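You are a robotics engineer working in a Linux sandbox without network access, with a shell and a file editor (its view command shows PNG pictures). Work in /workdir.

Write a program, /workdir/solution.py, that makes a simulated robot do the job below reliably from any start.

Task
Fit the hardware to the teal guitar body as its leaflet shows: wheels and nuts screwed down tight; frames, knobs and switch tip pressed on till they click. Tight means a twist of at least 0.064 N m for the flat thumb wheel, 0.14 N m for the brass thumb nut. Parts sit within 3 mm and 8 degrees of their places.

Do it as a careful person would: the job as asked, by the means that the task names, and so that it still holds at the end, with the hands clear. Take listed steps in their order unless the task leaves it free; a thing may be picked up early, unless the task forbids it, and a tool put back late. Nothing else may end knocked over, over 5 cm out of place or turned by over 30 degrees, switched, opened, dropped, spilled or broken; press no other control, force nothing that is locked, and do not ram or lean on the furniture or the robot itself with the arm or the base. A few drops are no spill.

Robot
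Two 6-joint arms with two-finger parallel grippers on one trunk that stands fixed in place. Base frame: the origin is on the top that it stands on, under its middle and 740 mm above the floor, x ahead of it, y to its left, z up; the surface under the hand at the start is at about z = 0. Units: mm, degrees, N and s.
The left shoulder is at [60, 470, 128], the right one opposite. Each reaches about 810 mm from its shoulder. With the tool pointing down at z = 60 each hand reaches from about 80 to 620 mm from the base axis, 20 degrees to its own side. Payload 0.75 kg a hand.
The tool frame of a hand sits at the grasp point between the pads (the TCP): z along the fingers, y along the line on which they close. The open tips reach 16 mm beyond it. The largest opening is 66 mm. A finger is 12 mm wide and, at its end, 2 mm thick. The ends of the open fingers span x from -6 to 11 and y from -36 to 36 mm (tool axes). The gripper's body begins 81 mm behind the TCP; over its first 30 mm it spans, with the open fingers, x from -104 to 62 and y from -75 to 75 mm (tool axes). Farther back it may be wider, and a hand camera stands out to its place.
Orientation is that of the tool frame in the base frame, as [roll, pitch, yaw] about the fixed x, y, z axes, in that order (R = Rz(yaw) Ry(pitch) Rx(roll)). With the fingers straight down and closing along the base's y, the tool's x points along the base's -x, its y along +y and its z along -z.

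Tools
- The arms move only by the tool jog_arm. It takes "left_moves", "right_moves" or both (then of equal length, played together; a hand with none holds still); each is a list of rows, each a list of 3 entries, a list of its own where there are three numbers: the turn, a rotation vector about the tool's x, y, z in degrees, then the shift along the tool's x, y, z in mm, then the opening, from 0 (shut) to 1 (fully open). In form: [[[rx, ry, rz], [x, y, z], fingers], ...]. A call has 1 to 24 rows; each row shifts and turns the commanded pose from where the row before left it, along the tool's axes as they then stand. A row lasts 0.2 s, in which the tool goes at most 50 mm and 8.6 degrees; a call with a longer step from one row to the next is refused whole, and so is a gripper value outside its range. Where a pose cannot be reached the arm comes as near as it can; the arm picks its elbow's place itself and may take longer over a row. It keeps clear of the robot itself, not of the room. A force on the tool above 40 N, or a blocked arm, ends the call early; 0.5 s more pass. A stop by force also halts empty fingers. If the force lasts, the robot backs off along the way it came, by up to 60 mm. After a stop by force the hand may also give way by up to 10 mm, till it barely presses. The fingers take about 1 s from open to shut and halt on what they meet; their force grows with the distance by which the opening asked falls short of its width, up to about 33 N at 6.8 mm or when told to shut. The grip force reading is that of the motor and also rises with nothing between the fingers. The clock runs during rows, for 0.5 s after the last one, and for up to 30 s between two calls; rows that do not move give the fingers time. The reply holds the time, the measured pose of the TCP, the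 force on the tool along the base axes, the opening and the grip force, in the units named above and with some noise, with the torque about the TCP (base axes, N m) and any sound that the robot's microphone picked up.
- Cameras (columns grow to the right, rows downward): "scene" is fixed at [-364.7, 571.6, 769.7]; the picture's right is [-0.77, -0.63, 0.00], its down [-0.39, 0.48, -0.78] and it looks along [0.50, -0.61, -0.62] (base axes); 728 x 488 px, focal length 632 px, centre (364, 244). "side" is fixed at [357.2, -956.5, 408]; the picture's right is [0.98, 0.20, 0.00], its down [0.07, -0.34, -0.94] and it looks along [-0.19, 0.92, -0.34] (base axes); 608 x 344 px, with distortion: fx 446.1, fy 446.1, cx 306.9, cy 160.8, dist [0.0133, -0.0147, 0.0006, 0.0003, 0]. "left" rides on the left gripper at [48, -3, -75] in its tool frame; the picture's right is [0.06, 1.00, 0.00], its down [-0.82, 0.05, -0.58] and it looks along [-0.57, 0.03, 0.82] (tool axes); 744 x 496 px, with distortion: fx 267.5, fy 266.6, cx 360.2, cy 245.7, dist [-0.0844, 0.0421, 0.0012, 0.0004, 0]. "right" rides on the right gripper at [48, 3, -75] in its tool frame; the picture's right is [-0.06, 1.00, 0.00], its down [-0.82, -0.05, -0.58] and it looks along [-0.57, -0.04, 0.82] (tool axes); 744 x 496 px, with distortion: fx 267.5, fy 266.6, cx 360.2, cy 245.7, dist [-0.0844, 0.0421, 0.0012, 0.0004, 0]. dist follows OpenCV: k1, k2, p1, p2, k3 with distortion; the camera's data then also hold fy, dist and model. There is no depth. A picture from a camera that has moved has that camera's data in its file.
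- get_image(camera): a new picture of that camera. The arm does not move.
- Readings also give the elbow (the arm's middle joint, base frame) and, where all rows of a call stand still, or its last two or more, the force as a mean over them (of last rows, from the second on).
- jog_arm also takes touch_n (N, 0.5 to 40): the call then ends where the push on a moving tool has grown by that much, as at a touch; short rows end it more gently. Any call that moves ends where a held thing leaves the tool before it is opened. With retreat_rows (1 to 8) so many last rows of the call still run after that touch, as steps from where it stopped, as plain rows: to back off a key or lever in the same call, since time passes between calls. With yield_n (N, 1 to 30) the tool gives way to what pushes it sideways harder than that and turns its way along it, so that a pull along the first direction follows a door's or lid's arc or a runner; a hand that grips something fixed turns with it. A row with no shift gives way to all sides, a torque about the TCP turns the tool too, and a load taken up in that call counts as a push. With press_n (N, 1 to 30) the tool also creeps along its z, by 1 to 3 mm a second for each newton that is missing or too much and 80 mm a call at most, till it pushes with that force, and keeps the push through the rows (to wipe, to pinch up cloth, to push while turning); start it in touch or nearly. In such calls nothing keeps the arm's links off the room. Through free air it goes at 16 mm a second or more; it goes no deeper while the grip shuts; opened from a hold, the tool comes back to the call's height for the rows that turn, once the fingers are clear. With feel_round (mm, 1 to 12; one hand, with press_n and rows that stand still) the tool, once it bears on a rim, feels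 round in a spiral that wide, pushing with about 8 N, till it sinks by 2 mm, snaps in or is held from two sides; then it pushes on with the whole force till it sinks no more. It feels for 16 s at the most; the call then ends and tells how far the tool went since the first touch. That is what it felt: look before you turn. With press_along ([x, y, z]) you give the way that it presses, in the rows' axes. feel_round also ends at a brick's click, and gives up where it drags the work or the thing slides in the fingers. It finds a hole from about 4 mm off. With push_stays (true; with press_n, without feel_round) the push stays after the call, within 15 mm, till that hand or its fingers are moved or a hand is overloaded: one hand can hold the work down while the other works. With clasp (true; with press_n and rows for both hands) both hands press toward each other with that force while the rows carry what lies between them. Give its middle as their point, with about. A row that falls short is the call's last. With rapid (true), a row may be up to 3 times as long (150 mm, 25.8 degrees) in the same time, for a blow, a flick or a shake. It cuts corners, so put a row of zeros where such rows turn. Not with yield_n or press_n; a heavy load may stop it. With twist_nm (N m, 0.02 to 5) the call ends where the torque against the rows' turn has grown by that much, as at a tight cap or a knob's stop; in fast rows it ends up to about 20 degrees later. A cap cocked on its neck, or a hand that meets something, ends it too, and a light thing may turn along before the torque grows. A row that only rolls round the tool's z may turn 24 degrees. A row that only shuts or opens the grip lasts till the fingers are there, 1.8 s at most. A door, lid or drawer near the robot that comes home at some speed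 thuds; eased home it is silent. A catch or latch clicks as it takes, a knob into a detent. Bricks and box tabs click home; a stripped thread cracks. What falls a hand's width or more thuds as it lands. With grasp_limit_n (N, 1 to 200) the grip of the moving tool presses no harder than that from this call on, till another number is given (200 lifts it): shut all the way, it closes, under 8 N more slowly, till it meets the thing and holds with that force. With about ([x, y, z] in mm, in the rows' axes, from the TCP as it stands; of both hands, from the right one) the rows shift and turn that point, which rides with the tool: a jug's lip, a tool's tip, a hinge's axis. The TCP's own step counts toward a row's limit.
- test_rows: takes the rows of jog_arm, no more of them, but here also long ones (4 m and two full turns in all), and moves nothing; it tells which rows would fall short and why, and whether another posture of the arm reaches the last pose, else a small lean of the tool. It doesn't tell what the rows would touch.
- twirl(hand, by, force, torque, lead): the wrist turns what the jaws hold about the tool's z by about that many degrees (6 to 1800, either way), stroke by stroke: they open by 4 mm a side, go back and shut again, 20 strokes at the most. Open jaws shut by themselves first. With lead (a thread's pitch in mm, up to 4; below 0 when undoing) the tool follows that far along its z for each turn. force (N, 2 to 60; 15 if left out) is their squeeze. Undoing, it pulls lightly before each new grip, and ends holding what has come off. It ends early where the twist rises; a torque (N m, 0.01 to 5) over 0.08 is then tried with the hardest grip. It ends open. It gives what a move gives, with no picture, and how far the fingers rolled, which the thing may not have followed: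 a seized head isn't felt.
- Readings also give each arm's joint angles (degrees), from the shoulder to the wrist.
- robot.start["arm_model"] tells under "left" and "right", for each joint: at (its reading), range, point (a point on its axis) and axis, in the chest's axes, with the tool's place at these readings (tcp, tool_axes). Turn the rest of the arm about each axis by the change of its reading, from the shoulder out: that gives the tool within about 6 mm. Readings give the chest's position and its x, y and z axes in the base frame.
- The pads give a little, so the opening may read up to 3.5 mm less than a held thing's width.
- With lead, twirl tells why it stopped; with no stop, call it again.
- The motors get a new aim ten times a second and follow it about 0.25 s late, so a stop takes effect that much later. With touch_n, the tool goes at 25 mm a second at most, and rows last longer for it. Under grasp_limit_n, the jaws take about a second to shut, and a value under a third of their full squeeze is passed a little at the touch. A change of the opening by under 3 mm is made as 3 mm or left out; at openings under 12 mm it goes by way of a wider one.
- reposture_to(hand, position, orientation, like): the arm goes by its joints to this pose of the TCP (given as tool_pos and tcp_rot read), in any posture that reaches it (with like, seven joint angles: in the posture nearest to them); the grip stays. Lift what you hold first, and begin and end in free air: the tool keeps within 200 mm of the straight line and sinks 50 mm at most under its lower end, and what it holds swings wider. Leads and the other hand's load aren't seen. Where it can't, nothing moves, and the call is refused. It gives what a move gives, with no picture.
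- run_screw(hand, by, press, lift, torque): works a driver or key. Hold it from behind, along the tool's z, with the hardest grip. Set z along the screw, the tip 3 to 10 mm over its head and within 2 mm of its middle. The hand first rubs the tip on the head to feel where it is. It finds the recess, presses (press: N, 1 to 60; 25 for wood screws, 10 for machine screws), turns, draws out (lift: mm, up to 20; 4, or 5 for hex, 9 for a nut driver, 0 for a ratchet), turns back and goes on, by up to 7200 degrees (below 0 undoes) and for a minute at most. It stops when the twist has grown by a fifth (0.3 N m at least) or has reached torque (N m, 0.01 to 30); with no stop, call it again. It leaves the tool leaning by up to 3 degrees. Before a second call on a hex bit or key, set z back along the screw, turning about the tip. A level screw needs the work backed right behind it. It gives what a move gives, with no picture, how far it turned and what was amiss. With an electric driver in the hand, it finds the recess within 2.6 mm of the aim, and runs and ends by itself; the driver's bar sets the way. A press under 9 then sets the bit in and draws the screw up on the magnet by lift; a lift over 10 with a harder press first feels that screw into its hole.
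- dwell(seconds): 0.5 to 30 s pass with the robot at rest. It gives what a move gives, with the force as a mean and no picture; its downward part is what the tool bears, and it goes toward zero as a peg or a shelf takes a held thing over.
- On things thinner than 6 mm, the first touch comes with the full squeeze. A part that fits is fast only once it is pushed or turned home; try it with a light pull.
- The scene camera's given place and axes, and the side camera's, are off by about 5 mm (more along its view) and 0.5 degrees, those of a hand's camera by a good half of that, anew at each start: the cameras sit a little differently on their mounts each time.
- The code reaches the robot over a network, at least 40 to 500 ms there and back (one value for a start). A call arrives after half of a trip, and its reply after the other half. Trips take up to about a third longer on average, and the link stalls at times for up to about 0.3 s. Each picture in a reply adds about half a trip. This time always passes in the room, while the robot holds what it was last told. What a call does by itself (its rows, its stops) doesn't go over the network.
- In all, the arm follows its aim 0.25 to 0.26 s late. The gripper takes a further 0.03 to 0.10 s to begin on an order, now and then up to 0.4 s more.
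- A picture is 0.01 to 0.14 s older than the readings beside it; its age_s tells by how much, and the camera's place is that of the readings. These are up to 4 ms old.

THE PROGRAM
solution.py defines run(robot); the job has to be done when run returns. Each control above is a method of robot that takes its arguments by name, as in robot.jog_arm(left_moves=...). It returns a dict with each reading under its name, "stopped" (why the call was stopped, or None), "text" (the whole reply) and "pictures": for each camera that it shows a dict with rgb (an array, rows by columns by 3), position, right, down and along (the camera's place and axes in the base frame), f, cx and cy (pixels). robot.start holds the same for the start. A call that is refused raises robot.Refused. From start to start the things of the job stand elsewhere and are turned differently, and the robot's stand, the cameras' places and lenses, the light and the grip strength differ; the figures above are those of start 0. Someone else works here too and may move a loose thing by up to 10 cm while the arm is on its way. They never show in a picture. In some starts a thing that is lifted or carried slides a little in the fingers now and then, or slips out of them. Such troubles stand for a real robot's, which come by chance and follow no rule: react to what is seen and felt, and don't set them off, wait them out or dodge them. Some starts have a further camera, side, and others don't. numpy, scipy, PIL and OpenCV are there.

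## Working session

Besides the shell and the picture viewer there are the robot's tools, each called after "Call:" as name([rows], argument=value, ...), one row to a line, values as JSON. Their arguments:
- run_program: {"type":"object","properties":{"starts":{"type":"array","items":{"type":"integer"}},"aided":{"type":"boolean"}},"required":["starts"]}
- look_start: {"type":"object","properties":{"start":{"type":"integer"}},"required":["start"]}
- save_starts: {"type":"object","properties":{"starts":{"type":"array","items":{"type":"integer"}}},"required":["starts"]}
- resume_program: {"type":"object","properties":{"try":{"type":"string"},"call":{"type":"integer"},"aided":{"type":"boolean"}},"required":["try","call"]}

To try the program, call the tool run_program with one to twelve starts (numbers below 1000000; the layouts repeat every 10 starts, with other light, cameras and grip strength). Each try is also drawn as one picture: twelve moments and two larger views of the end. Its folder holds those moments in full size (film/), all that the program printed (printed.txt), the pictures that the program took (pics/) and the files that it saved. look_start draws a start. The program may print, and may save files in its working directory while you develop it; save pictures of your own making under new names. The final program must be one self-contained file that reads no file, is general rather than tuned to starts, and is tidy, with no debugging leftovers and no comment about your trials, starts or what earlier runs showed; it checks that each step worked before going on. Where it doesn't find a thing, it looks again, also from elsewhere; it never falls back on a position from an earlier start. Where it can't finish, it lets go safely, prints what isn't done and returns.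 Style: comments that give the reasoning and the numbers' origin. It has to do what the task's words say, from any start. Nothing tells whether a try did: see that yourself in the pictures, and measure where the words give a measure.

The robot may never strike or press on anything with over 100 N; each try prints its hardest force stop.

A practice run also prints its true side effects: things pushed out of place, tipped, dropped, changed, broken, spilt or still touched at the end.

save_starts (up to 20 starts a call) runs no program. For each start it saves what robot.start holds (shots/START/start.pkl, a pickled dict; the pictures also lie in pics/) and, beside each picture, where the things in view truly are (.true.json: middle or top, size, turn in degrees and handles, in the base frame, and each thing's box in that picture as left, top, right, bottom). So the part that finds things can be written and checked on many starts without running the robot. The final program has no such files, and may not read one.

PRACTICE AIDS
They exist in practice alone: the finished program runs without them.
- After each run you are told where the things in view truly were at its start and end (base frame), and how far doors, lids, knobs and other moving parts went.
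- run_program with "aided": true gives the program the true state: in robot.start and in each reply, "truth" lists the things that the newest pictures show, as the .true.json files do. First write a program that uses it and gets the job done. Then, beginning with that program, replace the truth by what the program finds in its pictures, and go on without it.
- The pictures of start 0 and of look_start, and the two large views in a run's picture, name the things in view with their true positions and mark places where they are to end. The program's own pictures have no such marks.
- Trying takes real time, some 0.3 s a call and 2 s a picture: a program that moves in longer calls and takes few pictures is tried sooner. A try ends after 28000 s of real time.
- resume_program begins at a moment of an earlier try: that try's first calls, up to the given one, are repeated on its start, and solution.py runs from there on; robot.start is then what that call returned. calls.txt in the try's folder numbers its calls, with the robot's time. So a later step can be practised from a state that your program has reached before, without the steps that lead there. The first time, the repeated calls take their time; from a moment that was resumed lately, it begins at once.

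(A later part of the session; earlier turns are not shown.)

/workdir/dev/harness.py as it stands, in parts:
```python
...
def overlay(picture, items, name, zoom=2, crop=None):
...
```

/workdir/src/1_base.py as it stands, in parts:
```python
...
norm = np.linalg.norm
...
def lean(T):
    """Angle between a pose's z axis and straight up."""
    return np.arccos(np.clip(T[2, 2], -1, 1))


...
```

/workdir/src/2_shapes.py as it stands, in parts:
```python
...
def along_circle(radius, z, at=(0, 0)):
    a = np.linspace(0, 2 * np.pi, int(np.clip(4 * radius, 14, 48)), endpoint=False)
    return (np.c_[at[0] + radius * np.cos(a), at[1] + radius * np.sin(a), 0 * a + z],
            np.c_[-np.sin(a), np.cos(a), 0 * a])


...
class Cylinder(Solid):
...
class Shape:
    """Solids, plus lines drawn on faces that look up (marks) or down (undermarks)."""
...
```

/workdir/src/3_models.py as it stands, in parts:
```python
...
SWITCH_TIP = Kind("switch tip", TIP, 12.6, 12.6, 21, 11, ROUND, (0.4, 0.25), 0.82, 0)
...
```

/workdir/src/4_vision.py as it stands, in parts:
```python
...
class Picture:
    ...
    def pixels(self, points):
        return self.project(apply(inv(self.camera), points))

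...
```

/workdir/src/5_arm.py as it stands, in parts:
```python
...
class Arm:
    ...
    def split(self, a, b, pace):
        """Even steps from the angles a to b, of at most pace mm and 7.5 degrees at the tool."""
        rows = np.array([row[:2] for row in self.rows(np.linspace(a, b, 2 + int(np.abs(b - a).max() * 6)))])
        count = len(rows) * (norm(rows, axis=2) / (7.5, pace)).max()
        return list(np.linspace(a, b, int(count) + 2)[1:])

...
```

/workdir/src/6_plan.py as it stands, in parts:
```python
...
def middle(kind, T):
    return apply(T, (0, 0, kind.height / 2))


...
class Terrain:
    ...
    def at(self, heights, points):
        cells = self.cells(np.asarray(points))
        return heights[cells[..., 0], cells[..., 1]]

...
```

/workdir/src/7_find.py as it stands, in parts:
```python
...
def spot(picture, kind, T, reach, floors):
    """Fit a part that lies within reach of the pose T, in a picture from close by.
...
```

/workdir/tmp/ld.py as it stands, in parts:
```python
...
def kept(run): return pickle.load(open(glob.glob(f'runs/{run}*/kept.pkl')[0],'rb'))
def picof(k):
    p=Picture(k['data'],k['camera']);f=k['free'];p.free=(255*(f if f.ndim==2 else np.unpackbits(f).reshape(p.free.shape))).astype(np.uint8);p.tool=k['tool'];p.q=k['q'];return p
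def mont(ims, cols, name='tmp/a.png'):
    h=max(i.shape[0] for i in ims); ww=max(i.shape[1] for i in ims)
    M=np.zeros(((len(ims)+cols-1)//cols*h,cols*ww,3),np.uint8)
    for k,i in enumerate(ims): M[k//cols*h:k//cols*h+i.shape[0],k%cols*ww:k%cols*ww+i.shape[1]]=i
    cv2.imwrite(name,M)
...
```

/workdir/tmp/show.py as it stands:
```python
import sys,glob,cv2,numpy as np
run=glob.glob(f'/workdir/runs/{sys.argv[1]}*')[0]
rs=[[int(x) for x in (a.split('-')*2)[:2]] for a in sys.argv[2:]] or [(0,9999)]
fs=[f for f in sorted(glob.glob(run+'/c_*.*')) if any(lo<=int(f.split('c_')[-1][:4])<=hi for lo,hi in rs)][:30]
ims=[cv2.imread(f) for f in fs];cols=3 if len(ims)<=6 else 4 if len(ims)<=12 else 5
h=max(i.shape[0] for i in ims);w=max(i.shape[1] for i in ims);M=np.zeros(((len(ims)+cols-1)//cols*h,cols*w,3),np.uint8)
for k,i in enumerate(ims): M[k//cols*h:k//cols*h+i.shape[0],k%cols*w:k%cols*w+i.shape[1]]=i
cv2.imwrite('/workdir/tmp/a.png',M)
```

```bash
cd /workdir && python3 tmp/show.py 026_start75 875-1000 1140-1143 1273-1275 && cp tmp/a.png tmp/b.png; for s in 64 80 81 82 83 87 89; do echo "--- $s"; awk '/===== 12/{p=1} /===== 13/{p=0} p' runs/026_start$s/notes.txt | grep -E "plan|spot|seek|TROUBLE|put down|lowered|snap" | grep -v "test_rows" | cut -c1-150 | head -42; done
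```

```text
--- 64
[818] plan switch tip right 17.1 (364.3 -413.0 12.2|90.0 -0.0 -45.2) tool (349.3 -427.9 21.6|0.0 40.0 -135.2) regrip (510.0 -420.0 0.0|0.0 0.0 -30.0)
[822] spot (-1.25 -0.03 0.13|-0.11 -5.77 0.00) z 6.0 0.92 41 
[824] spot (-0.18 0.84 -0.19|-0.07 -0.36 -0.00) z 5.1 0.98 41 
[840] put down (510.0 -420.0 0.0|0.0 0.0 -30.0) sunk -0.4
[844] plan switch tip right 5.5 (510.6 -419.6 0.0|0.0 0.0 -30.0) tool (516.6 -419.6 22.0|0.0 15.0 -0.0) regrip (150.0 0.0 0.0|0.0 0.0 -105.0)
[846] spot (2.72 -2.48 -0.22|0.20 -0.10 0.00) z -0.2 0.66 39 
[861] seek switch tip [] 
[876] seek switch tip ['(507.7 -421.9 -0.0|-0.0 0.0 0.0)'] 
[877] plan switch tip right 5.5 (507.7 -421.9 -0.0|-0.0 0.0 0.0) tool (513.7 -421.9 22.0|-0.0 15.0 -0.0) regrip (150.0 0.0 0.0|0.0 0.0 -105.0)
[879] spot (1.01 -1.82 0.04|-0.04 -0.02 0.00) z 0.0 0.59 39 
[881] spot (-0.33 2.07 0.05|0.02 -0.02 -0.00) z 0.1 0.66 39 
[897] put down (150.0 0.0 0.0|0.0 0.0 -105.0) sunk -2.3
[901] plan switch tip left 1.3 (150.0 1.6 0.0|0.0 0.0 -105.0) tool (154.9 2.9 22.5|-0.0 10.0 15.0) fit 
[904] spot (0.20 0.91 0.47|-0.08 -0.00 0.00) z 0.5 1.13 39 
[906] spot (-0.19 -0.53 0.36|-0.12 -0.02 -0.00) z 0.8 1.03 39 
[925]   <  heard: snap
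[927] lowered [-0.86  0.01 -7.26] of 10.3 
--- 80
[859] plan switch tip right 20.1 (209.8 -312.4 6.2|90.0 0.0 -121.5) tool (203.0 -308.2 18.7|0.0 -0.0 -31.5) regrip (515.2 -410.9 6.3|90.0 0.0 -30.0)
[862] spot (-0.48 -1.84 -0.92|-0.15 2.39 0.00) z -1.9 1.02 43 
[864] spot (0.09 0.02 -0.22|-0.08 -0.29 -0.00) z -1.9 1.08 44 
[878] put down (515.2 -410.9 6.3|90.0 0.0 -30.0) sunk -1.3
[882] plan switch tip right 16.7 (514.6 -410.9 6.3|90.0 0.0 -30.0) tool (505.4 -426.8 19.0|0.0 -50.0 60.0) regrip (450.0 -420.0 0.0|0.0 0.0 -75.0)
[884] spot (-2.56 -0.54 -2.71|-0.31 -0.18 0.02) z -0.5 0.89 45 
[886] spot (-0.22 0.77 2.07|0.11 0.20 0.00) z 0.2 0.96 47 
[901] put down (450.0 -420.0 0.0|0.0 0.0 -75.0) sunk -2.2
[905] plan switch tip right 5.8 (450.2 -420.0 0.0|0.0 0.0 -75.0) tool (456.0 -418.4 22.0|0.0 15.0 15.0) regrip (150.0 0.0 0.0|0.0 0.0 -105.0)
[907] spot (0.41 -0.38 0.03|0.02 0.01 -0.00) z 0.0 0.66 39 
[922] seek switch tip [] 
[937] seek switch tip ['(450.2 -420.3 -0.0|-0.0 -0.0 0.0)'] 
[938] plan switch tip right 5.8 (450.2 -420.3 -0.0|-0.0 -0.0 0.0) tool (456.2 -420.3 22.0|-0.0 15.0 -0.0) regrip (150.0 0.0 0.0|0.0 0.0 -105.0)
[940] spot (-0.28 -0.06 -0.03|0.03 -0.04 0.00) z -0.0 0.78 39 
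[942] spot (0.30 -0.44 0.12|-0.03 -0.08 0.00) z 0.1 1.13 39 
[956] put down (150.0 0.0 0.0|0.0 0.0 -105.0) sunk -0.7
[960] plan switch tip left 1.7 (149.7 2.9 0.0|0.0 0.0 -105.0) tool (155.6 4.5 22.0|-0.0 15.0 15.0) fit 
[963] spot (0.32 -2.14 0.26|-0.02 0.07 -0.00) z 0.2 0.66 39 
[978] seek switch tip ['(286.2 44.9 64.4|90.0 0.0 -1.4)'] 
[979] plan switch tip left 14.3 (286.2 44.9 64.4|90.0 0.0 -1.4) tool (285.8 30.9 77.0|-0.0 -0.0 -91.4) regrip (380.9 425.2 6.3|-90.0 0.0 -120.0)
[981] spot (-10.35 -0.13 -7.91|0.06 1.54 -0.00) z 58.2 0.56 57 
[996] seek switch tip ['(292.0 47.0 64.3|90.0 0.0 -1.2)'] 
[997] plan switch tip left 14.3 (292.0 47.0 64.3|90.0 0.0 -1.2) tool (291.8 33.1 77.0|-0.0 -0.0 -91.2) regrip (380.9 425.2 6.3|-90.0 0.0 -120.0)
[999] spot (1.31 0.22 1.91|0.01 -91.85 0.04) z 57.8 0.91 35 
[1000] plan switch tip left 11.3 (290.7 45.2 64.1|-90.0 -0.0 -89.3) tool (311.8 45.4 73.9|-0.0 40.0 0.7) regrip (330.0 180.0 0.0|0.0 0.0 180.0)
[1002] spot (8.01 0.05 9.29|-0.01 0.86 -0.00) z 57.7 0.8 35 
[1004] spot (0.98 -0.04 1.89|0.01 -0.50 0.00) z 57.8 0.61 36 
[1019] seek switch tip ['(293.1 46.2 64.3|90.0 -0.0 -1.1)'] 
[1020] plan switch tip left 14.3 (293.1 46.2 64.3|90.0 -0.0 -1.1) tool (292.8 32.2 77.0|0.0 0.0 -91.1) regrip (380.9 425.2 6.3|-90.0 0.0 -120.0)
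[1022] spot (-15.11 0.26 22.84|-0.00 165.37 0.03) z 57.8 0.71 41 
[1023] plan switch tip left 11.5 (307.7 23.0 64.0|-90.0 0.0 13.5) tool (302.8 43.6 73.8|0.0 40.0 103.5) regrip (330.0 180.0 0.0|0.0 0.0 180.0)
[1026] spot (17.55 -0.19 10.76|-0.01 -76.50 -0.03) z 57.9 0.78 25 
[1026] TROUBLE it could not be got into a hand
[1029] plan switch tip left 14.3 (322.3 37.6 64.2|-90.0 0.0 90.0) tool (314.3 37.6 77.0|-0.0 -0.0 -0.0) regrip (330.0 169.5 6.3|90.0 0.0 180.0)
[1031] spot (15.52 -0.25 17.40|-0.03 -88.69 0.00) z 57.7 0.63 35 
[1032] plan switch tip left 10.9 (304.9 22.1 64.0|90.0 0.0 -178.7) tool (304.4 43.8 73.0|-0.0 45.0 91.3) regrip (390.0 180.0 0.0|0.0 0.0 180.0)
[1034] spot (-3.47 0.28 13.44|-0.01 90.86 -0.02) z 57.4 0.75 31 
[1035] plan switch tip left 12.5 (301.1 35.4 63.7|-90.0 -0.0 -89.6) tool (322.2 35.6 73.9|-0.0 40.0 0.4) regrip (330.0 180.0 0.0|0.0 0.0 180.0)
[1037] spot (0.96 -0.02 1.43|-0.03 0.19 0.00) z 57.4 0.59 35 
[1039] spot (-1.89 -0.02 -0.38|0.01 0.32 0.00) z 57.4 0.61 36 
[1043] TROUBLE it is not between the fingers
[1062] seek switch tip [] 
--- 81
[845] plan switch tip right 19.8 (585.4 -304.2 6.1|89.9 0.0 -177.5) tool (585.1 -296.2 18.7|0.0 0.1 -87.5) regrip (515.2 -410.9 6.3|90.0 0.0 -30.0)
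[848] spot (-1.62 -0.72 0.84|-0.14 3.81 0.01) z -0.9 0.99 43 
[850] spot (0.10 -0.22 -0.36|-0.10 1.58 0.01) z -1.1 1.03 44 
[865] put down (515.2 -410.9 6.3|90.0 0.0 -30.0) sunk 1.2
[869] plan switch tip right 16.6 (515.5 -411.3 6.3|90.0 0.0 -30.0) tool (506.3 -427.3 19.0|0.0 -50.0 60.0) regrip (270.0 -420.0 0.0|0.0 0.0 -120.0)
[871] spot (-1.54 -1.98 -1.02|-0.35 -0.32 -0.00) z -2.0 1.0 44 
[873] spot (-0.39 0.17 1.29|-0.28 0.29 0.00) z -1.8 0.99 47 
[888] put down (270.0 -420.0 0.0|0.0 0.0 -120.0) sunk -1.0
[892] plan switch tip right 5.7 (269.8 -419.9 0.0|0.0 0.0 -120.0) tool (275.6 -418.3 22.0|0.0 15.0 15.0) regrip (150.0 60.0 0.0|0.0 0.0 -105.0)
[894] spot (1.01 -1.88 -0.05|0.05 0.05 -0.00) z -0.1 0.88 39 
[896] spot (-0.02 0.33 -0.08|0.08 -0.00 0.00) z -0.1 1.03 39 
[911] put down (150.0 60.0 0.0|0.0 0.0 -105.0) sunk -2.9
[915] plan switch tip left 1.4 (149.1 60.9 0.0|0.0 0.0 -105.0) tool (154.9 62.5 22.0|-0.0 15.0 15.0) fit 
[918] spot (3.49 -0.98 0.22|-0.02 -0.06 0.00) z 0.2 0.72 39 
[933] seek switch tip [] 
[948] seek switch tip ['(149.3 57.6 0.0|0.0 0.0 -0.0)'] 
[949] plan switch tip left 1.4 (149.3 57.6 0.0|0.0 0.0 -0.0) tool (155.1 59.2 22.0|0.0 15.0 15.0) fit 
[951] spot (0.49 -0.07 0.01|0.03 -0.00 0.00) z 0.0 0.63 39 
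[953] spot (-0.60 -0.16 0.26|0.01 -0.10 0.00) z 0.3 0.88 39 
[973] lowered [ 1.61 -0.58 -3.53] of 10.3 
[974]   <  heard: snap
[974] push 12 [ 0.1  -0.06 -4.43] [ 7.29 -3.74 13.18] 11.4 ['snap']
--- 82
[778] plan switch tip right 18.4 (231.4 -272.8 6.3|90.0 0.0 60.5) tool (246.6 -281.4 20.1|0.0 -45.0 150.5) regrip (510.0 -420.0 0.0|0.0 0.0 -135.0)
[782] spot (0.69 -1.32 17.19|-0.06 -172.99 -0.70) z -1.3 0.98 56 
[783] plan switch tip right 20.0 (246.7 -280.7 5.0|89.5 -0.0 -112.5) tool (239.4 -277.6 18.7|-0.0 0.5 -22.5) regrip (510.0 -430.5 6.3|90.0 0.0 180.0)
[786] spot (-0.06 -0.37 -2.80|-0.14 -0.53 -0.01) z -1.7 1.16 43 
[788] spot (0.25 -0.18 0.00|-0.05 -0.18 -0.00) z -1.9 1.08 43 
[803] put down (510.0 -430.5 6.3|90.0 0.0 180.0) sunk 2.7
[807] plan switch tip right 16.8 (511.0 -430.8 6.3|90.0 0.0 180.0) tool (511.0 -412.4 19.0|0.0 -50.0 -90.0) regrip (270.0 -420.0 0.0|0.0 0.0 -120.0)
[809] spot (1.11 -0.27 -1.88|-0.30 0.30 0.00) z -0.3 0.97 44 
[811] spot (-0.05 0.41 1.41|-0.19 -0.38 -0.00) z 0.2 0.87 45 
[825] put down (270.0 -420.0 0.0|0.0 0.0 -120.0) sunk -0.5
[829] plan switch tip right 5.8 (270.8 -419.5 0.0|0.0 0.0 -120.0) tool (276.7 -417.9 22.0|0.0 15.0 15.0) regrip (150.0 0.0 0.0|0.0 0.0 -105.0)
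[831] spot (-0.01 -0.94 0.09|-0.02 0.05 -0.00) z 0.1 0.94 39 
[833] spot (0.23 0.19 -0.08|0.04 -0.07 0.00) z 0.0 1.09 39 
[847] put down (150.0 0.0 0.0|0.0 0.0 -105.0) sunk -2.6
[851] plan switch tip left 1.6 (149.3 1.9 0.0|0.0 0.0 -105.0) tool (155.2 3.4 22.0|-0.0 15.0 15.0) fit 
[854] spot (-0.56 -0.20 0.06|0.08 -0.05 -0.00) z 0.1 0.72 39 
[869] seek switch tip ['(289.6 44.4 64.3|90.0 0.0 -0.3)'] 
[870] plan switch tip left 14.3 (289.6 44.4 64.3|90.0 0.0 -0.3) tool (289.6 30.4 77.0|-0.0 0.0 -90.3) regrip (260.9 305.2 6.3|-90.0 0.0 -120.0)
[872] spot (-0.73 -0.35 15.49|0.00 -178.64 -0.06) z 58.4 0.62 43 
[887] seek switch tip ['(297.4 46.4 58.2|90.0 -0.0 -3.0)'] 
[889] plan switch tip left 0.6 (297.4 46.4 58.2|90.0 -0.0 -3.0) tool (299.8 35.7 73.0|-0.0 0.0 -3.0) shove (257.4 46.4 58.2|90.0 -0.0 -3.0)
[891] spot (0.46 -0.55 -0.74|0.01 0.34 -0.00) z 51.4 0.73 35 
[893] spot (0.24 -0.58 -0.04|-0.01 1.51 -0.00) z 50.8 0.87 35 
[898] TROUBLE it is not between the fingers
[917] seek switch tip ['(297.6 5.0 58.2|90.0 0.0 179.2)'] 
[919] plan switch tip left 1.1 (297.6 5.0 58.2|90.0 0.0 179.2) tool (300.6 16.4 70.4|0.0 -0.0 17.2) shove (277.6 -35.0 58.2|90.0 0.0 179.2)
[921] spot (0.15 -0.50 -3.75|-0.03 1.18 0.00) z 51.4 0.84 35 
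[923] spot (0.46 -0.06 -0.48|-0.00 0.15 0.00) z 51.4 0.77 35 
[927] TROUBLE it is not between the fingers
[928]   <  heard: snap
[946] seek switch tip ['(294.9 2.3 64.3|90.0 0.0 178.8)'] 
[947] plan switch tip left 10.8 (294.9 2.3 64.3|90.0 0.0 178.8) tool (295.3 24.1 73.0|-0.0 45.0 88.8) regrip (390.0 240.0 0.0|0.0 0.0 -90.0)
[949] spot (-1.43 0.03 8.35|-0.02 90.18 0.01) z 58.0 0.81 27 
[950] plan switch tip left 14.3 (293.6 10.7 64.3|-90.0 -0.0 -91.3) tool (307.6 10.4 77.0|-0.0 0.0 -1.3) regrip (260.9 305.2 6.3|-90.0 0.0 -120.0)
[952] spot (-12.43 -0.69 1.84|-0.00 89.24 0.03) z 58.7 0.87 35 
[953] plan switch tip left 14.3 (295.7 23.1 65.0|-90.0 -0.0 179.4) tool (295.6 9.1 77.4|-0.0 0.0 -90.6) regrip (260.9 305.2 6.3|-90.0 0.0 -120.0)
[955] spot (-9.42 -0.39 22.25|-0.00 88.53 0.03) z 59.1 0.63 35 
[970] seek switch tip ['(298.4 47.8 58.2|90.0 0.0 -2.4)'] 
[972] plan switch tip left 1.2 (298.4 47.8 58.2|90.0 0.0 -2.4) tool (300.8 36.2 71.2|0.0 -0.0 -20.4) shove (258.4 47.8 58.2|90.0 0.0 -2.4)
[974] spot (-0.63 0.15 -1.24|-0.04 2.81 0.00) z 52.1 0.77 35 
[976] spot (-0.42 0.36 3.51|-0.03 0.35 -0.00) z 52.4 0.66 35 
[991] seek switch tip ['(297.4 5.5 58.2|90.0 0.0 179.2)'] 
--- 83
[821] plan switch tip right 1.3 (323.5 -392.7 6.2|90.0 0.0 -165.3) tool (323.8 -382.7 20.7|-0.0 -0.0 -3.3) shove (283.5 -392.7 6.2|90.0 0.0 -165.3)
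[824] spot (0.35 -0.94 -0.11|0.02 1.83 0.00) z -1.0 0.98 36 
[826] spot (-1.00 -1.08 0.42|0.06 3.14 -0.00) z -2.1 1.04 41 
[849] seek switch tip ['(280.1 -391.6 6.2|90.0 0.0 -165.7)'] 
[850] plan switch tip right 17.7 (280.1 -391.6 6.2|90.0 0.0 -165.7) tool (275.5 -373.7 19.0|0.0 -50.0 -75.7) regrip (270.0 -420.0 0.0|0.0 0.0 -120.0)
[852] spot (-1.71 -1.06 -1.51|-0.41 4.26 0.02) z -1.2 0.89 45 
[854] spot (-0.44 0.50 0.58|-0.23 0.21 0.00) z -0.7 0.99 47 
[868] put down (270.0 -420.0 0.0|0.0 0.0 -120.0) sunk 0.1
[872] plan switch tip right 6.4 (270.1 -419.2 0.0|0.0 0.0 -120.0) tool (276.8 -417.4 21.4|0.0 20.0 15.0) regrip (150.0 0.0 0.0|0.0 0.0 -120.0)
[874] spot (0.81 -0.82 0.15|-0.00 0.04 -0.00) z 0.1 0.84 39 
[876] spot (0.15 -0.08 -0.05|0.02 -0.06 0.00) z 0.1 0.97 39 
[890] put down (270.0 -420.0 0.0|0.0 0.0 -75.0) sunk -1.5
[894] plan switch tip right 6.4 (270.9 -420.7 0.0|0.0 0.0 -75.0) tool (277.7 -418.9 21.4|0.0 20.0 15.0) regrip (150.0 0.0 0.0|0.0 0.0 -120.0)
[896] spot (-0.25 -3.05 -0.01|0.05 0.05 -0.00) z -0.0 0.81 39 
[898] spot (0.05 -0.23 -0.02|0.00 -0.01 0.00) z -0.0 1.03 39 
[912] put down (150.0 0.0 0.0|0.0 0.0 -120.0) sunk -2.3
[916] plan switch tip left 1.7 (151.1 0.4 0.0|0.0 0.0 -120.0) tool (157.0 2.0 22.0|0.0 15.0 15.0) fit 
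[919] spot (2.19 -2.00 0.30|-0.02 -0.04 0.00) z 0.3 0.84 39 
[921] spot (-0.03 -0.04 0.27|0.07 -0.01 -0.00) z 0.6 0.81 39 
[941]   <  heard: snap
[943] lowered [-0.65  1.48 -8.07] of 10.3 
--- 87
[850] plan switch tip right 19.8 (154.9 -250.7 6.2|90.0 -0.0 -123.6) tool (143.2 -243.0 18.7|0.0 -0.0 146.4) regrip (504.8 -410.9 6.3|-90.0 -0.0 -150.
[853] spot (1.09 0.83 -0.64|-0.05 1.78 -0.00) z -0.9 1.01 57 
[855] spot (-0.15 0.55 0.16|0.00 0.54 0.00) z -1.5 0.96 57 
[872] put down (504.8 -410.9 6.3|-90.0 -0.0 -150.0) sunk 2.3
[876] plan switch tip right 16.6 (505.5 -410.0 6.3|-90.0 -0.0 -150.0) tool (514.7 -425.9 19.0|0.0 -50.0 120.0) regrip (330.0 -420.0 0.0|0.0 0.0 -15.0)
[879] spot (-1.13 -0.68 -1.28|-0.40 -0.59 -0.00) z -0.7 0.93 46 
[881] spot (0.03 -0.01 0.92|-0.31 -0.51 -0.00) z -0.7 1.04 47 
[895] put down (330.0 -420.0 0.0|0.0 0.0 -15.0) sunk -1.2
[899] plan switch tip right 5.7 (330.1 -420.3 0.0|0.0 0.0 -15.0) tool (336.0 -418.8 22.0|0.0 15.0 15.0) regrip (150.0 60.0 0.0|0.0 0.0 -105.0)
[901] spot (-0.23 -1.20 0.05|0.01 0.02 -0.00) z 0.0 0.91 39 
[903] spot (0.28 0.26 0.10|0.02 -0.04 0.00) z 0.1 0.97 39 
[918] put down (150.0 60.0 0.0|0.0 0.0 -105.0) sunk -2.5
[922] plan switch tip left 1.3 (150.3 59.7 0.0|0.0 0.0 -105.0) tool (156.2 61.3 22.0|-0.0 15.0 15.0) fit 
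[925] spot (1.23 -0.12 0.02|0.02 0.07 0.00) z 0.0 0.66 39 
[940] seek switch tip ['(299.3 11.6 58.3|90.0 0.0 -168.8)'] 
[942] plan switch tip left 0.4 (299.3 11.6 58.3|90.0 0.0 -168.8) tool (294.3 21.4 70.5|0.0 0.0 -168.8) shove (259.3 11.6 58.3|90.0 0.0 -168.8)
[945] spot (-4.24 0.37 -4.20|-0.03 -10.56 -0.01) z 52.4 0.65 34 
[960] seek switch tip ['(150.8 58.7 -0.1|0.1 0.1 0.0)'] 
[961] plan switch tip left 1.3 (150.8 58.7 -0.1|0.1 0.1 0.0) tool (156.7 60.2 22.0|0.1 15.0 15.0) fit 
[963] spot (-0.02 -0.05 0.18|0.01 -0.02 -0.00) z 0.1 0.78 39 
[965] spot (-0.15 -0.21 0.29|0.00 0.06 0.00) z 0.4 0.78 39 
[984] lowered [-4.96  3.07  1.55] of 10.3 
[984] TROUBLE it did not go onto its place
[999] lowered [-3.33  3.43  2.33] of 10.3 
[999] TROUBLE it did not go onto its place
[1023]   <  heard: snap
[1027] lowered [ 0.23 -0.54 -8.17] of 10.3 
--- 89
[821] plan switch tip right 6.5 (99.3 -369.9 6.2|90.0 -0.0 104.2) tool (119.1 -360.8 18.1|0.0 20.0 49.2) shove (159.3 -329.9 6.2|90.0 -0.0 104.2)
[824] spot (0.46 -1.08 0.30|0.04 -5.50 -0.00) z -1.2 0.94 35 
[826] spot (0.46 -1.41 -0.22|0.03 0.77 0.00) z -2.6 0.94 35 
[828] TROUBLE the arm cannot get there
[890] seek switch tip [] 
[943] seek switch tip [] 
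[1200] seek switch tip ['(284.8 7.1 64.4|90.0 -0.0 178.7)'] 
[1201] plan switch tip left 10.8 (284.8 7.1 64.4|90.0 -0.0 178.7) tool (285.3 28.8 73.0|0.0 45.0 88.7) regrip (450.0 300.0 0.0|0.0 0.0 -75.0)
[1203] spot (3.44 -0.00 3.59|0.02 89.32 -0.01) z 58.1 0.87 21 
[1204] plan switch tip left 14.3 (288.4 10.6 64.4|-90.0 0.0 -90.6) tool (302.4 10.4 77.0|0.0 -0.0 -0.6) regrip (260.9 305.2 6.3|-90.0 0.0 -120.0)
[1206] spot (1.64 0.62 2.72|-0.03 -89.81 0.00) z 57.5 0.87 35 
[1207] plan switch tip left 10.9 (291.1 8.9 63.8|-90.0 0.0 -0.8) tool (291.4 30.7 73.0|0.0 45.0 89.2) regrip (450.0 300.0 0.0|0.0 0.0 -75.0)
[1209] spot (15.17 -0.02 32.88|-0.02 -179.86 0.02) z 57.5 0.94 22 
[1210] plan switch tip left 14.4 (306.7 41.6 63.8|-90.0 0.0 179.0) tool (306.5 27.6 77.0|0.0 -0.0 -91.0) regrip (260.9 305.2 6.3|-90.0 0.0 -120.0)
[1213] spot (-17.10 0.05 1.32|-0.00 82.16 -0.01) z 57.4 0.66 35 
[1228] seek switch tip [] 
[1243] seek switch tip ['(519.1 185.2 6.4|90.0 -0.0 -2.7)'] 
[1243] TROUBLE it lies where no hand can take it
[1260] seek switch tip [] 
[1276] seek switch tip [] 
[1373] seek switch tip ['(98.2 -367.5 6.2|90.0 0.0 91.5)'] 
[1375] plan switch tip right 4.3 (98.2 -367.5 6.2|90.0 0.0 91.5) tool (110.3 -358.3 18.4|0.0 15.0 73.5) shove (158.2 -327.5 6.2|90.0 0.0 91.5)
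[1378] spot (-1.25 -0.90 1.67|0.05 5.46 -0.00) z -1.0 0.91 35 
[1380] spot (-0.20 -0.98 -0.07|-0.01 1.70 -0.00) z -1.9 1.01 35 
[1403] seek switch tip ['(154.7 -329.9 6.2|90.0 -0.0 103.4)'] 
[1404] plan switch tip right 17.9 (154.7 -329.9 6.2|90.0 -0.0 103.4) tool (174.6 -325.2 16.3|0.0 35.0 13.4) regrip (510.0 -420.0 0.0|0.0 0.0 -150.0)
[1406] spot (0.85 0.72 -0.88|-0.00 -1.58 -0.00) z -0.8 0.98 35 
[1408] spot (-0.53 1.13 -0.01|0.00 2.05 -0.01) z -2.0 0.94 35 
[1422] put down (510.0 -420.0 0.0|0.0 0.0 -150.0) sunk 1.3
[1426] plan switch tip right 5.4 (508.8 -420.9 0.0|0.0 0.0 -150.0) tool (514.8 -420.9 22.0|-0.0 15.0 -0.0) regrip (150.0 0.0 0.0|0.0 0.0 -105.0)
[1428] spot (-1.06 -0.71 -0.18|0.07 -0.03 0.00) z -0.2 0.59 39 
[1443] seek switch tip [] 
[1458] seek switch tip ['(508.3 -419.5 0.0|-0.0 0.0 0.0)'] 
[1459] plan switch tip right 5.4 (508.3 -419.5 0.0|-0.0 0.0 0.0) tool (514.4 -419.5 22.0|-0.0 15.0 0.0) regrip (150.0 0.0 0.0|0.0 0.0 -105.0)
[1461] spot (0.31 -0.51 -0.13|0.05 -0.01 -0.00) z -0.1 0.59 39 
[1463] spot (-0.03 0.07 0.01|-0.02 -0.01 0.00) z -0.1 0.59 39 
[1478] put down (150.0 0.0 0.0|0.0 0.0 -105.0) sunk -3.2
[1482] plan switch tip left 1.2 (150.0 -0.6 0.0|0.0 0.0 -105.0) tool (154.9 0.7 22.5|-0.0 10.0 15.0) fit 
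[1485] spot (1.66 -0.82 -0.05|0.04 0.02 -0.00) z -0.1 1.13 39 
[1487] spot (0.15 -0.03 0.13|0.04 0.01 0.00) z 0.1 0.94 39 
[1507]   <  heard: snap
[1509] lowered [-0.46 -0.37 -6.51] of 10.3 
```

View /workdir/tmp/b.png

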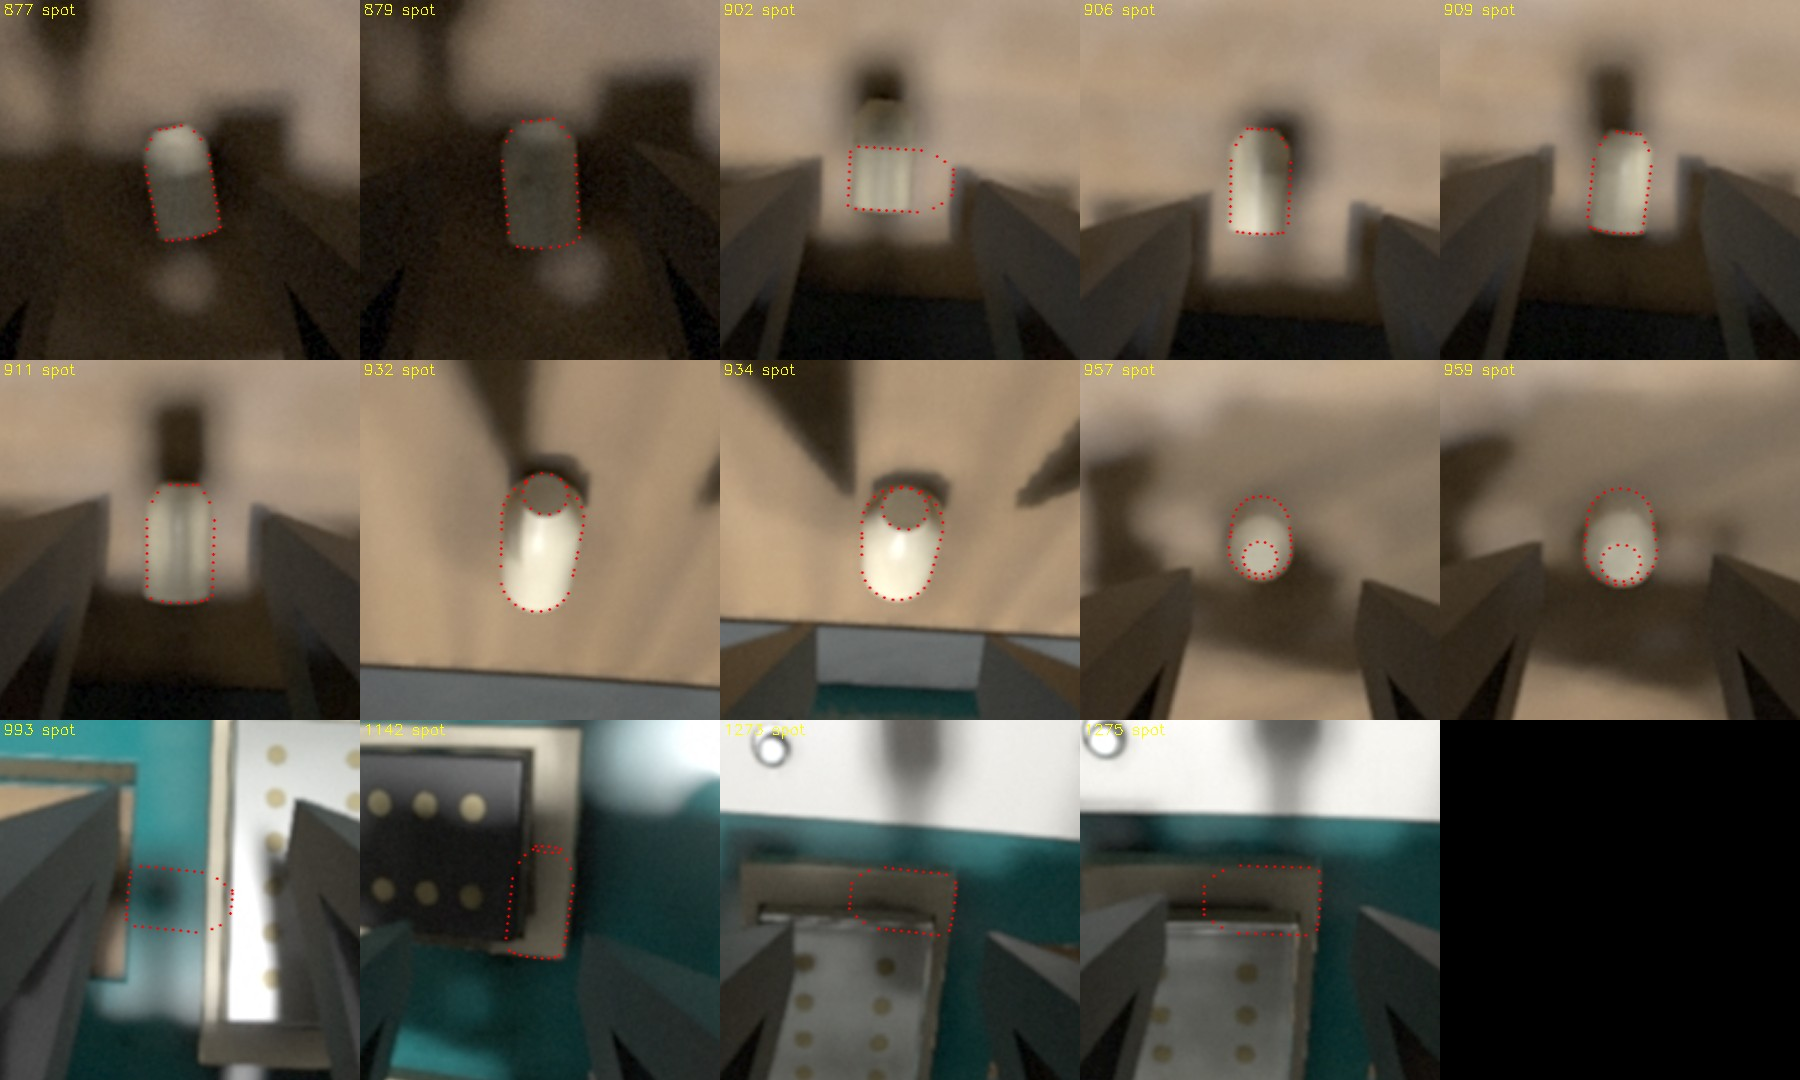

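```bash
cd /workdir && awk '/===== 12/{p=1} /===== 13/{p=0} p' runs/026_start87/notes.txt | grep -v "cand\|rack" | awk -F'[][]' '$2>=961' | cut -c1-170; python3 tmp/show.py 026_start87 961-1030
```

```text
[961] plan switch tip left 1.3 (150.8 58.7 -0.1|0.1 0.1 0.0) tool (156.7 60.2 22.0|0.1 15.0 15.0) fit 
[963] spot (-0.02 -0.05 0.18|0.01 -0.02 -0.00) z 0.1 0.78 39 
[965] spot (-0.15 -0.21 0.29|0.00 0.06 0.00) z 0.4 0.78 39 
[968] at grip [ 0.04 -0.01  0.52]
[969] shut 11.5 [-0.16  0.71 -0.59]
[973] in hand (0.19 -0.01 -0.24|-0.16 -0.10 -0.04) 0.77 26 w 11.5
[973]   body (-0.29 0.42 -0.85|-0.04 0.13 0.03) 0.9 182
[975] in hand (0.62 -0.04 -1.44|-0.31 -0.13 -0.08) 0.84 50 w 11.5
[975]   body (0.11 0.37 -0.12|0.07 0.37 0.06) 0.88 125
[977] in hand (0.87 -0.06 -2.00|-0.40 -0.29 -0.11) 0.85 72 w 11.5
[977]   body (-0.05 -0.20 0.26|-0.06 0.13 -0.01) 0.87 119
[980] hover [-0.45 -1.09  3.08]
[982]     lower 7.0 [-0.71 -0.43  1.91] [ 2.96 -1.43  9.2 ]
[983]   <  press_n=5 feel_round=3 press_along=[-0.24 -0.01  0.97] the left went: [-3.9, 3.7, 0.0]
[984] reset [-0.01  0.01 -0.1 ] [-1.9 -0.4  7.7]
[984] felt [-4.96  3.07  1.55] [-1.9 -0.4  7.7]
[984] lowered [-4.96  3.07  1.55] of 10.3 
[984] TROUBLE it did not go onto its place
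[986] ===== 12 switch tip held 
[988] in hand (0.35 -0.03 -0.79|-0.17 0.61 -0.05) 0.88 24 w 11.5
[988]   body (-0.14 -0.04 -1.04|0.01 0.14 -0.02) 0.91 151
[990] in hand (0.51 -0.06 -1.13|-0.18 0.56 -0.05) 0.88 48 w 11.5
[990]   body (0.16 0.22 0.10|-0.01 0.30 -0.00) 0.86 121
[992] in hand (0.59 -0.06 -1.28|-0.20 0.54 -0.06) 0.88 72 w 11.5
[992]   body (-0.03 0.05 0.09|0.03 0.25 0.01) 0.87 119
[993] hover [ 0.44 -0.04  3.95]
[995]     lower 7.0 [ 0.63 -0.46  2.81] [ 0.12  2.97 10.48]
[996]   <  press_n=5 feel_round=3 press_along=[-0.24 -0.01  0.97] the left went: [-3.3, 3.9, 0.0]
[997] reset [-0.02  0.01  0.01] [-2.3  1.   7.9]
[997] felt [-3.01  3.53  2.95] [-2.3  1.   7.9]
[999]     lower 7.0 [-0.32 -0.1   2.33] [ 4.12 -2.83 18.34]
[999] lowered [-3.33  3.43  2.33] of 10.3 
[999] TROUBLE it did not go onto its place
[1001] ===== 12 switch tip held 
[1004] in hand (-0.11 -0.05 -0.21|-0.18 0.32 -0.05) 0.84 25 w 11.5
[1004]   body (-0.94 0.61 -1.09|-0.15 -0.04 0.07) 0.88 135
[1006] in hand (-0.05 -0.04 -0.31|-0.26 0.35 -0.07) 0.86 50 w 11.5
[1006]   body (0.02 -0.19 0.15|-0.03 -0.06 -0.06) 0.91 104
[1008] in hand (0.04 -0.04 -0.52|-0.23 0.17 -0.06) 0.88 78 w 11.5
[1008]   body (0.01 0.03 -0.03|-0.10 -0.01 0.02) 0.93 100
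[1009] hover [ 0.65 -0.85  2.78]
[1013]     lower 7.0 [-0.14 -0.5  -0.92] [ 0.51 -3.99  6.75]
[1018]     lower 7.0 [-0.   -0.73 -3.31] [-1.55 -2.68  7.29]
[1023]   <  heard: snap
[1023]     lower 7.0 [-0.02 -0.03 -8.2 ] [-0.48 -3.1   7.94]
[1027]     lower 7.0 [ 0.26  0.21 -8.17] [-1.87 -2.04  6.88]
[1027] lowered [ 0.23 -0.54 -8.17] of 10.3 
```

View /workdir/tmp/a.png

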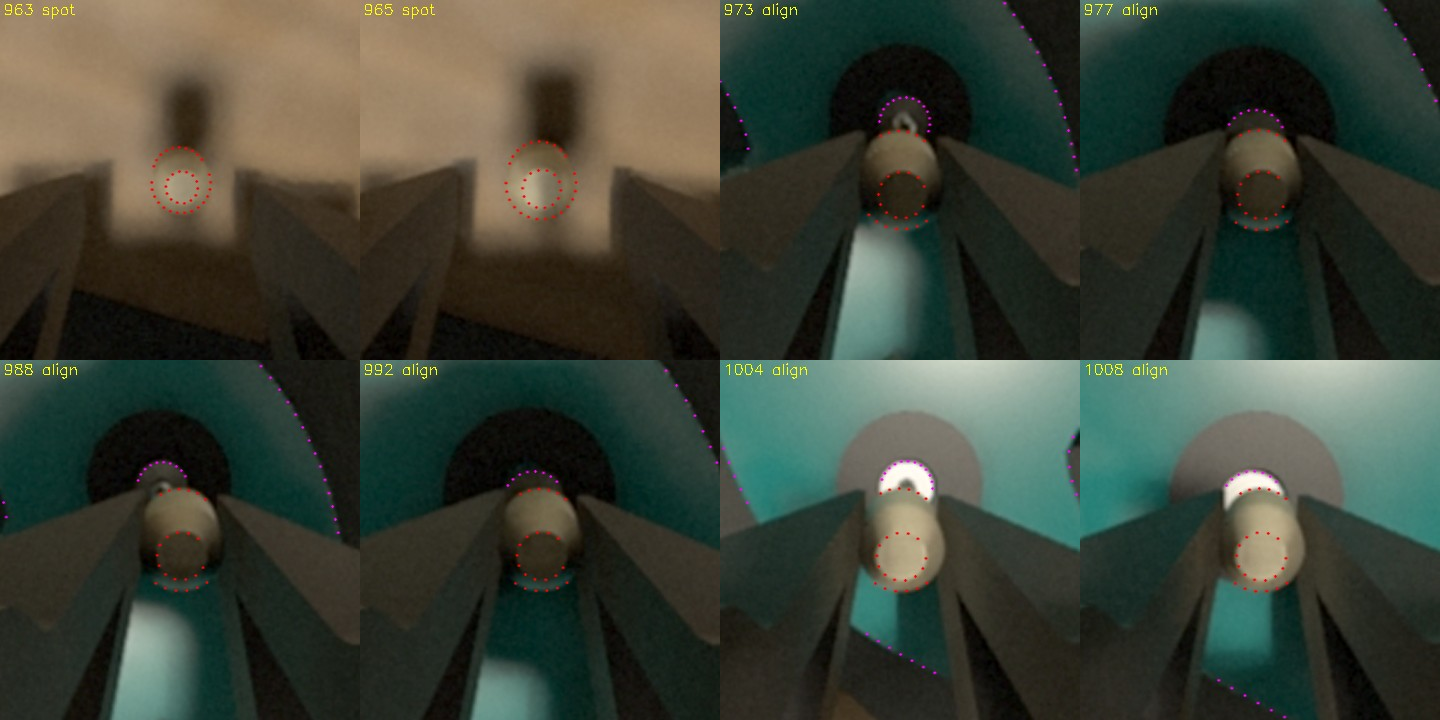

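```bash
cd /workdir && cat > tmp/t26.py <<'E'
import re,glob,collections,numpy as np
R=collections.defaultdict(list)
for d in sorted(glob.glob('/workdir/runs/02[3-9]*')):
    L=open(d+'/notes.txt').read().split('\n'); kind=None; at=None
    for i,l in enumerate(L):
        m=re.match(r'\[(\d+)\] plan (.*?) (left|right) \S+ \(([-\d.]+) ([-\d.]+)',l)
        if m: kind=m[2]; at=np.array([float(m[4]),float(m[5])]); first=True
        m=re.match(r'\[(\d+)\] spot \(([-\d.]+) ([-\d.]+) ([-\d.]+)\|.*\) z (\S+) (\S+) (\d+) ?(T\[([-\d.]+), ([-\d.]+)\])?',l)
        if m and kind!='switch tip':
            s=float(m[6]); dist=np.hypot(float(m[9])-at[0],float(m[10])-at[1]) if m[8] else 999
            R[kind].append((s,dist<16,d[-11:],m[1],round(dist)))
for k,v in R.items():
    good=sorted(s for s,ok,*_ in v if ok); bad=sorted((s,*r) for s,ok,*r in v if not ok)
    print(k,len(good),'true low:',good[:6],'| absent:',[b[0] for b in bad])
E
python3 tmp/t26.py
cat > tmp/t27.py <<'E'
exec(open('/workdir/tmp/ld.py').read())
import copy as cp
class Dome(Cylinder):
    def contour(self, eye):
        yield from super().contour(eye)
        points, directions = self.foot
        outward = (np.c_[directions[:, 1], -directions[:, 0]] * (eye - points)[:, :2]).sum(1)
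        taper = (self.radius - self.top_radius) / (self.z1 - self.z0)
        above = norm(eye[:2]) < 0.65 * (eye[2]-self.z0)
        keep = ((outward < 0)|above) & (outward + taper * (eye[2] - self.z0) > 0)
        yield points[keep], directions[keep]
def tip(zs,rt,top=True): return SWITCH_TIP._replace(shape=Shape([Cylinder(6.3, 0, zs, edges="foot sides"), Dome(6.3, zs, 21, edges="top sides" if top else "sides", top_radius=rt)], [], [along_circle(2.3, 0)]))
kinds=[SWITCH_TIP,tip(16,3.3),tip(17,3.3),tip(15,3.3),tip(16,3.0),tip(16,3.6),tip(16,3.3,False)]
S=[];ims=[]
for run in sorted(glob.glob('runs/026*')):
  for k in kept(run[5:]):
    if k['tag']=='spot' and lean(k['P'])<0.1 and k['P'][2,3]<3 and 780<k['n'] and not any(np.hypot(*(np.array(t['centre'][:2])-k['P'][:2,3]))<15 for t in k['truth'] or []):
        p=picof(k); T=k['P']
        r=[spot(p,K,T,3,[0]) for K in kinds]; S.append([f.support for f in r])
        if len(ims)<24:
            uv=p.pixels(middle(SWITCH_TIP,T)).astype(int); ims.append(overlay(p,[(kinds[1].shape,r[1].pose)],'',5,(uv[0]-24,uv[1]-24,uv[0]+24,uv[1]+24)))
S=np.array(S); print(len(S),S.mean(0),np.sort(S,0)[:4]); mont(ims,8)
E
python3 tmp/t27.py
```

```text
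silver pickup 72 true low: [0.79, 0.79, 0.81, 0.86, 0.9, 0.91] | absent: [0.13]
black pickup 72 true low: [0.79, 0.82, 0.83, 0.86, 0.95, 0.99] | absent: [0.09, 0.13, 0.29]
pickup frame 124 true low: [0.85, 0.87, 0.87, 0.87, 0.88, 0.88] | absent: [0.19, 0.26, 0.29]
thumb wheel 122 true low: [0.85, 0.89, 0.89, 0.9, 0.9, 0.9] | absent: []
tailpiece 66 true low: [0.79, 0.81, 0.86, 0.88, 0.89, 0.91] | absent: [0.31, 0.49]
bridge 74 true low: [0.79, 0.79, 0.8, 0.82, 0.84, 0.87] | absent: [0.1, 0.58, 0.59]
thumb nut 147 true low: [0.75, 0.75, 0.8, 0.81, 0.82, 0.83] | absent: [0.2, 0.22, 0.34]
switch ring 56 true low: [0.95, 0.95, 0.99, 1.06, 1.08, 1.1] | absent: []
pickguard 56 true low: [1.01, 1.03, 1.03, 1.03, 1.03, 1.03] | absent: []
black knob 110 true low: [0.53, 0.57, 0.62, 0.65, 0.68, 0.74] | absent: []
gold knob 107 true low: [0.67, 0.67, 0.71, 0.71, 0.71, 0.75] | absent: [0.22]
39 [0.67 0.69 0.71 0.67 0.57 0.73 0.66] [[0.49 0.48 0.44 0.47 0.35 0.49 0.35]
 [0.49 0.49 0.49 0.47 0.41 0.51 0.35]
 [0.49 0.49 0.54 0.52 0.42 0.54 0.4 ]
 [0.49 0.52 0.55 0.53 0.43 0.58 0.41]]
```

View /workdir/tmp/a.png

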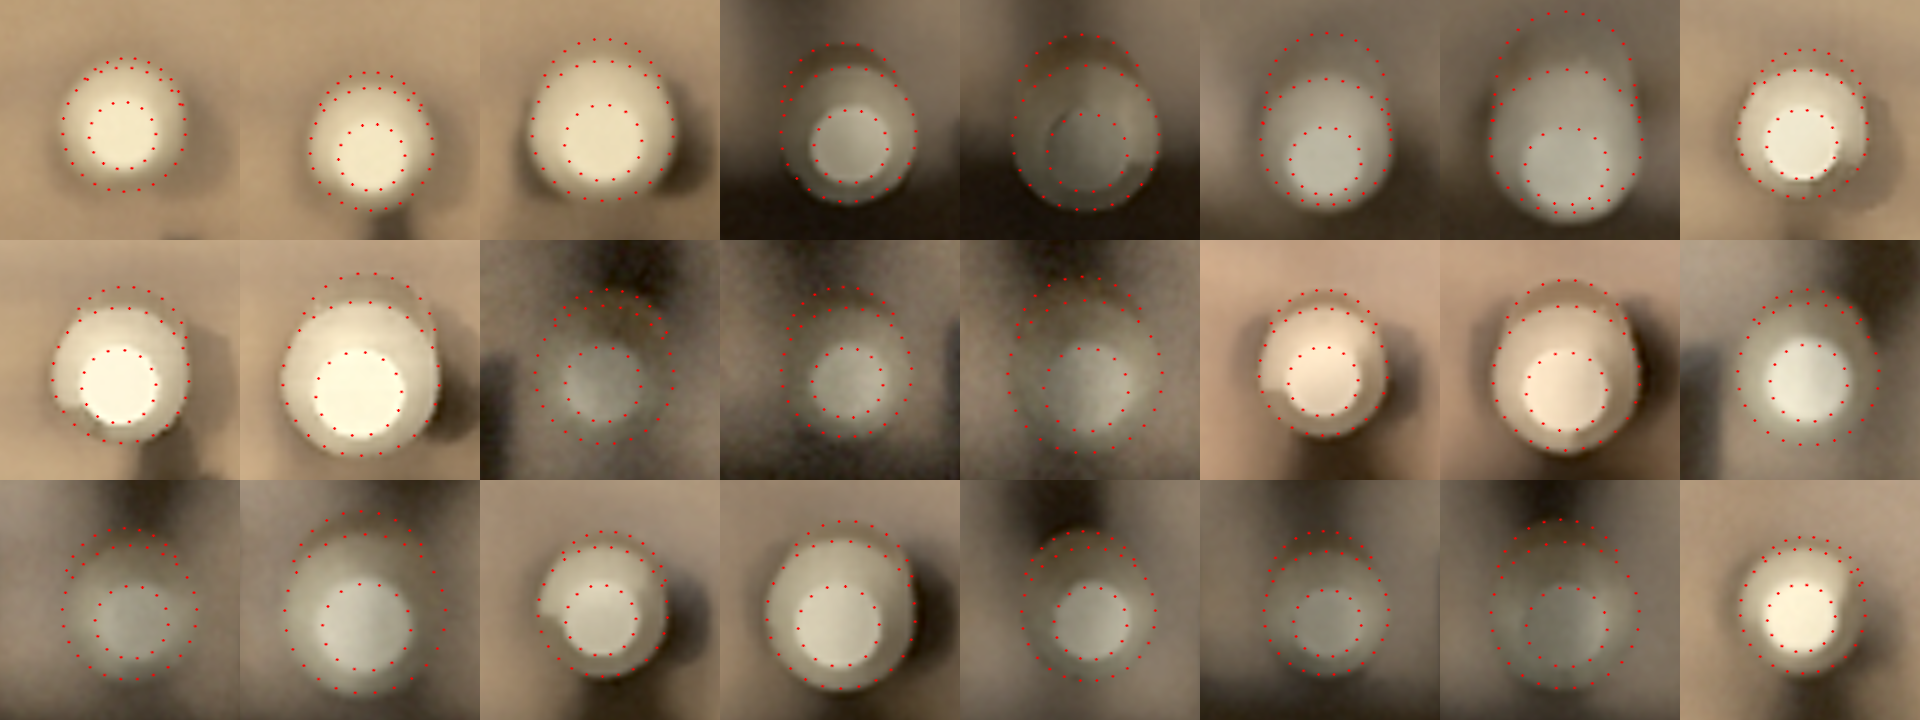

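```bash
cd /workdir && sed -i 's/^kinds=.*/kinds=[SWITCH_TIP,tip(16.5,3.6),tip(17,3.6),tip(17.5,3.6),tip(16.5,3.9),tip(17,3.9),tip(17.5,3.9),tip(17,4.2)]/' tmp/t27.py && cat >> tmp/t27.py <<'E'
S=[]
for run in sorted(glob.glob('runs/02[56]*')):
  for k in kept(run[5:]):
    if k['tag']=='spot' and lean(k['P'])>1.2 and k['P'][2,3]<13 and 780<k['n']:
        p=picof(k); T=k['P']
        S.append([spot(p,K,T,3,[0]).support for K in kinds])
S=np.array(S); print(len(S),S.mean(0),np.sort(S,0)[:4])
E
python3 tmp/t27.py
```

```text
39 [0.67 0.73 0.73 0.73 0.69 0.69 0.68 0.53] [[0.49 0.51 0.51 0.49 0.4  0.46 0.46 0.36]
 [0.49 0.51 0.51 0.51 0.48 0.48 0.48 0.37]
 [0.49 0.56 0.58 0.57 0.5  0.5  0.5  0.38]
 [0.49 0.59 0.59 0.58 0.5  0.5  0.5  0.39]]
65 [0.82 0.81 0.81 0.81 0.79 0.79 0.79 0.77] [[0.63 0.65 0.65 0.62 0.58 0.55 0.58 0.5 ]
 [0.69 0.65 0.65 0.63 0.58 0.57 0.6  0.55]
 [0.69 0.65 0.65 0.64 0.63 0.58 0.61 0.56]
 [0.71 0.68 0.67 0.65 0.64 0.61 0.62 0.61]]
```

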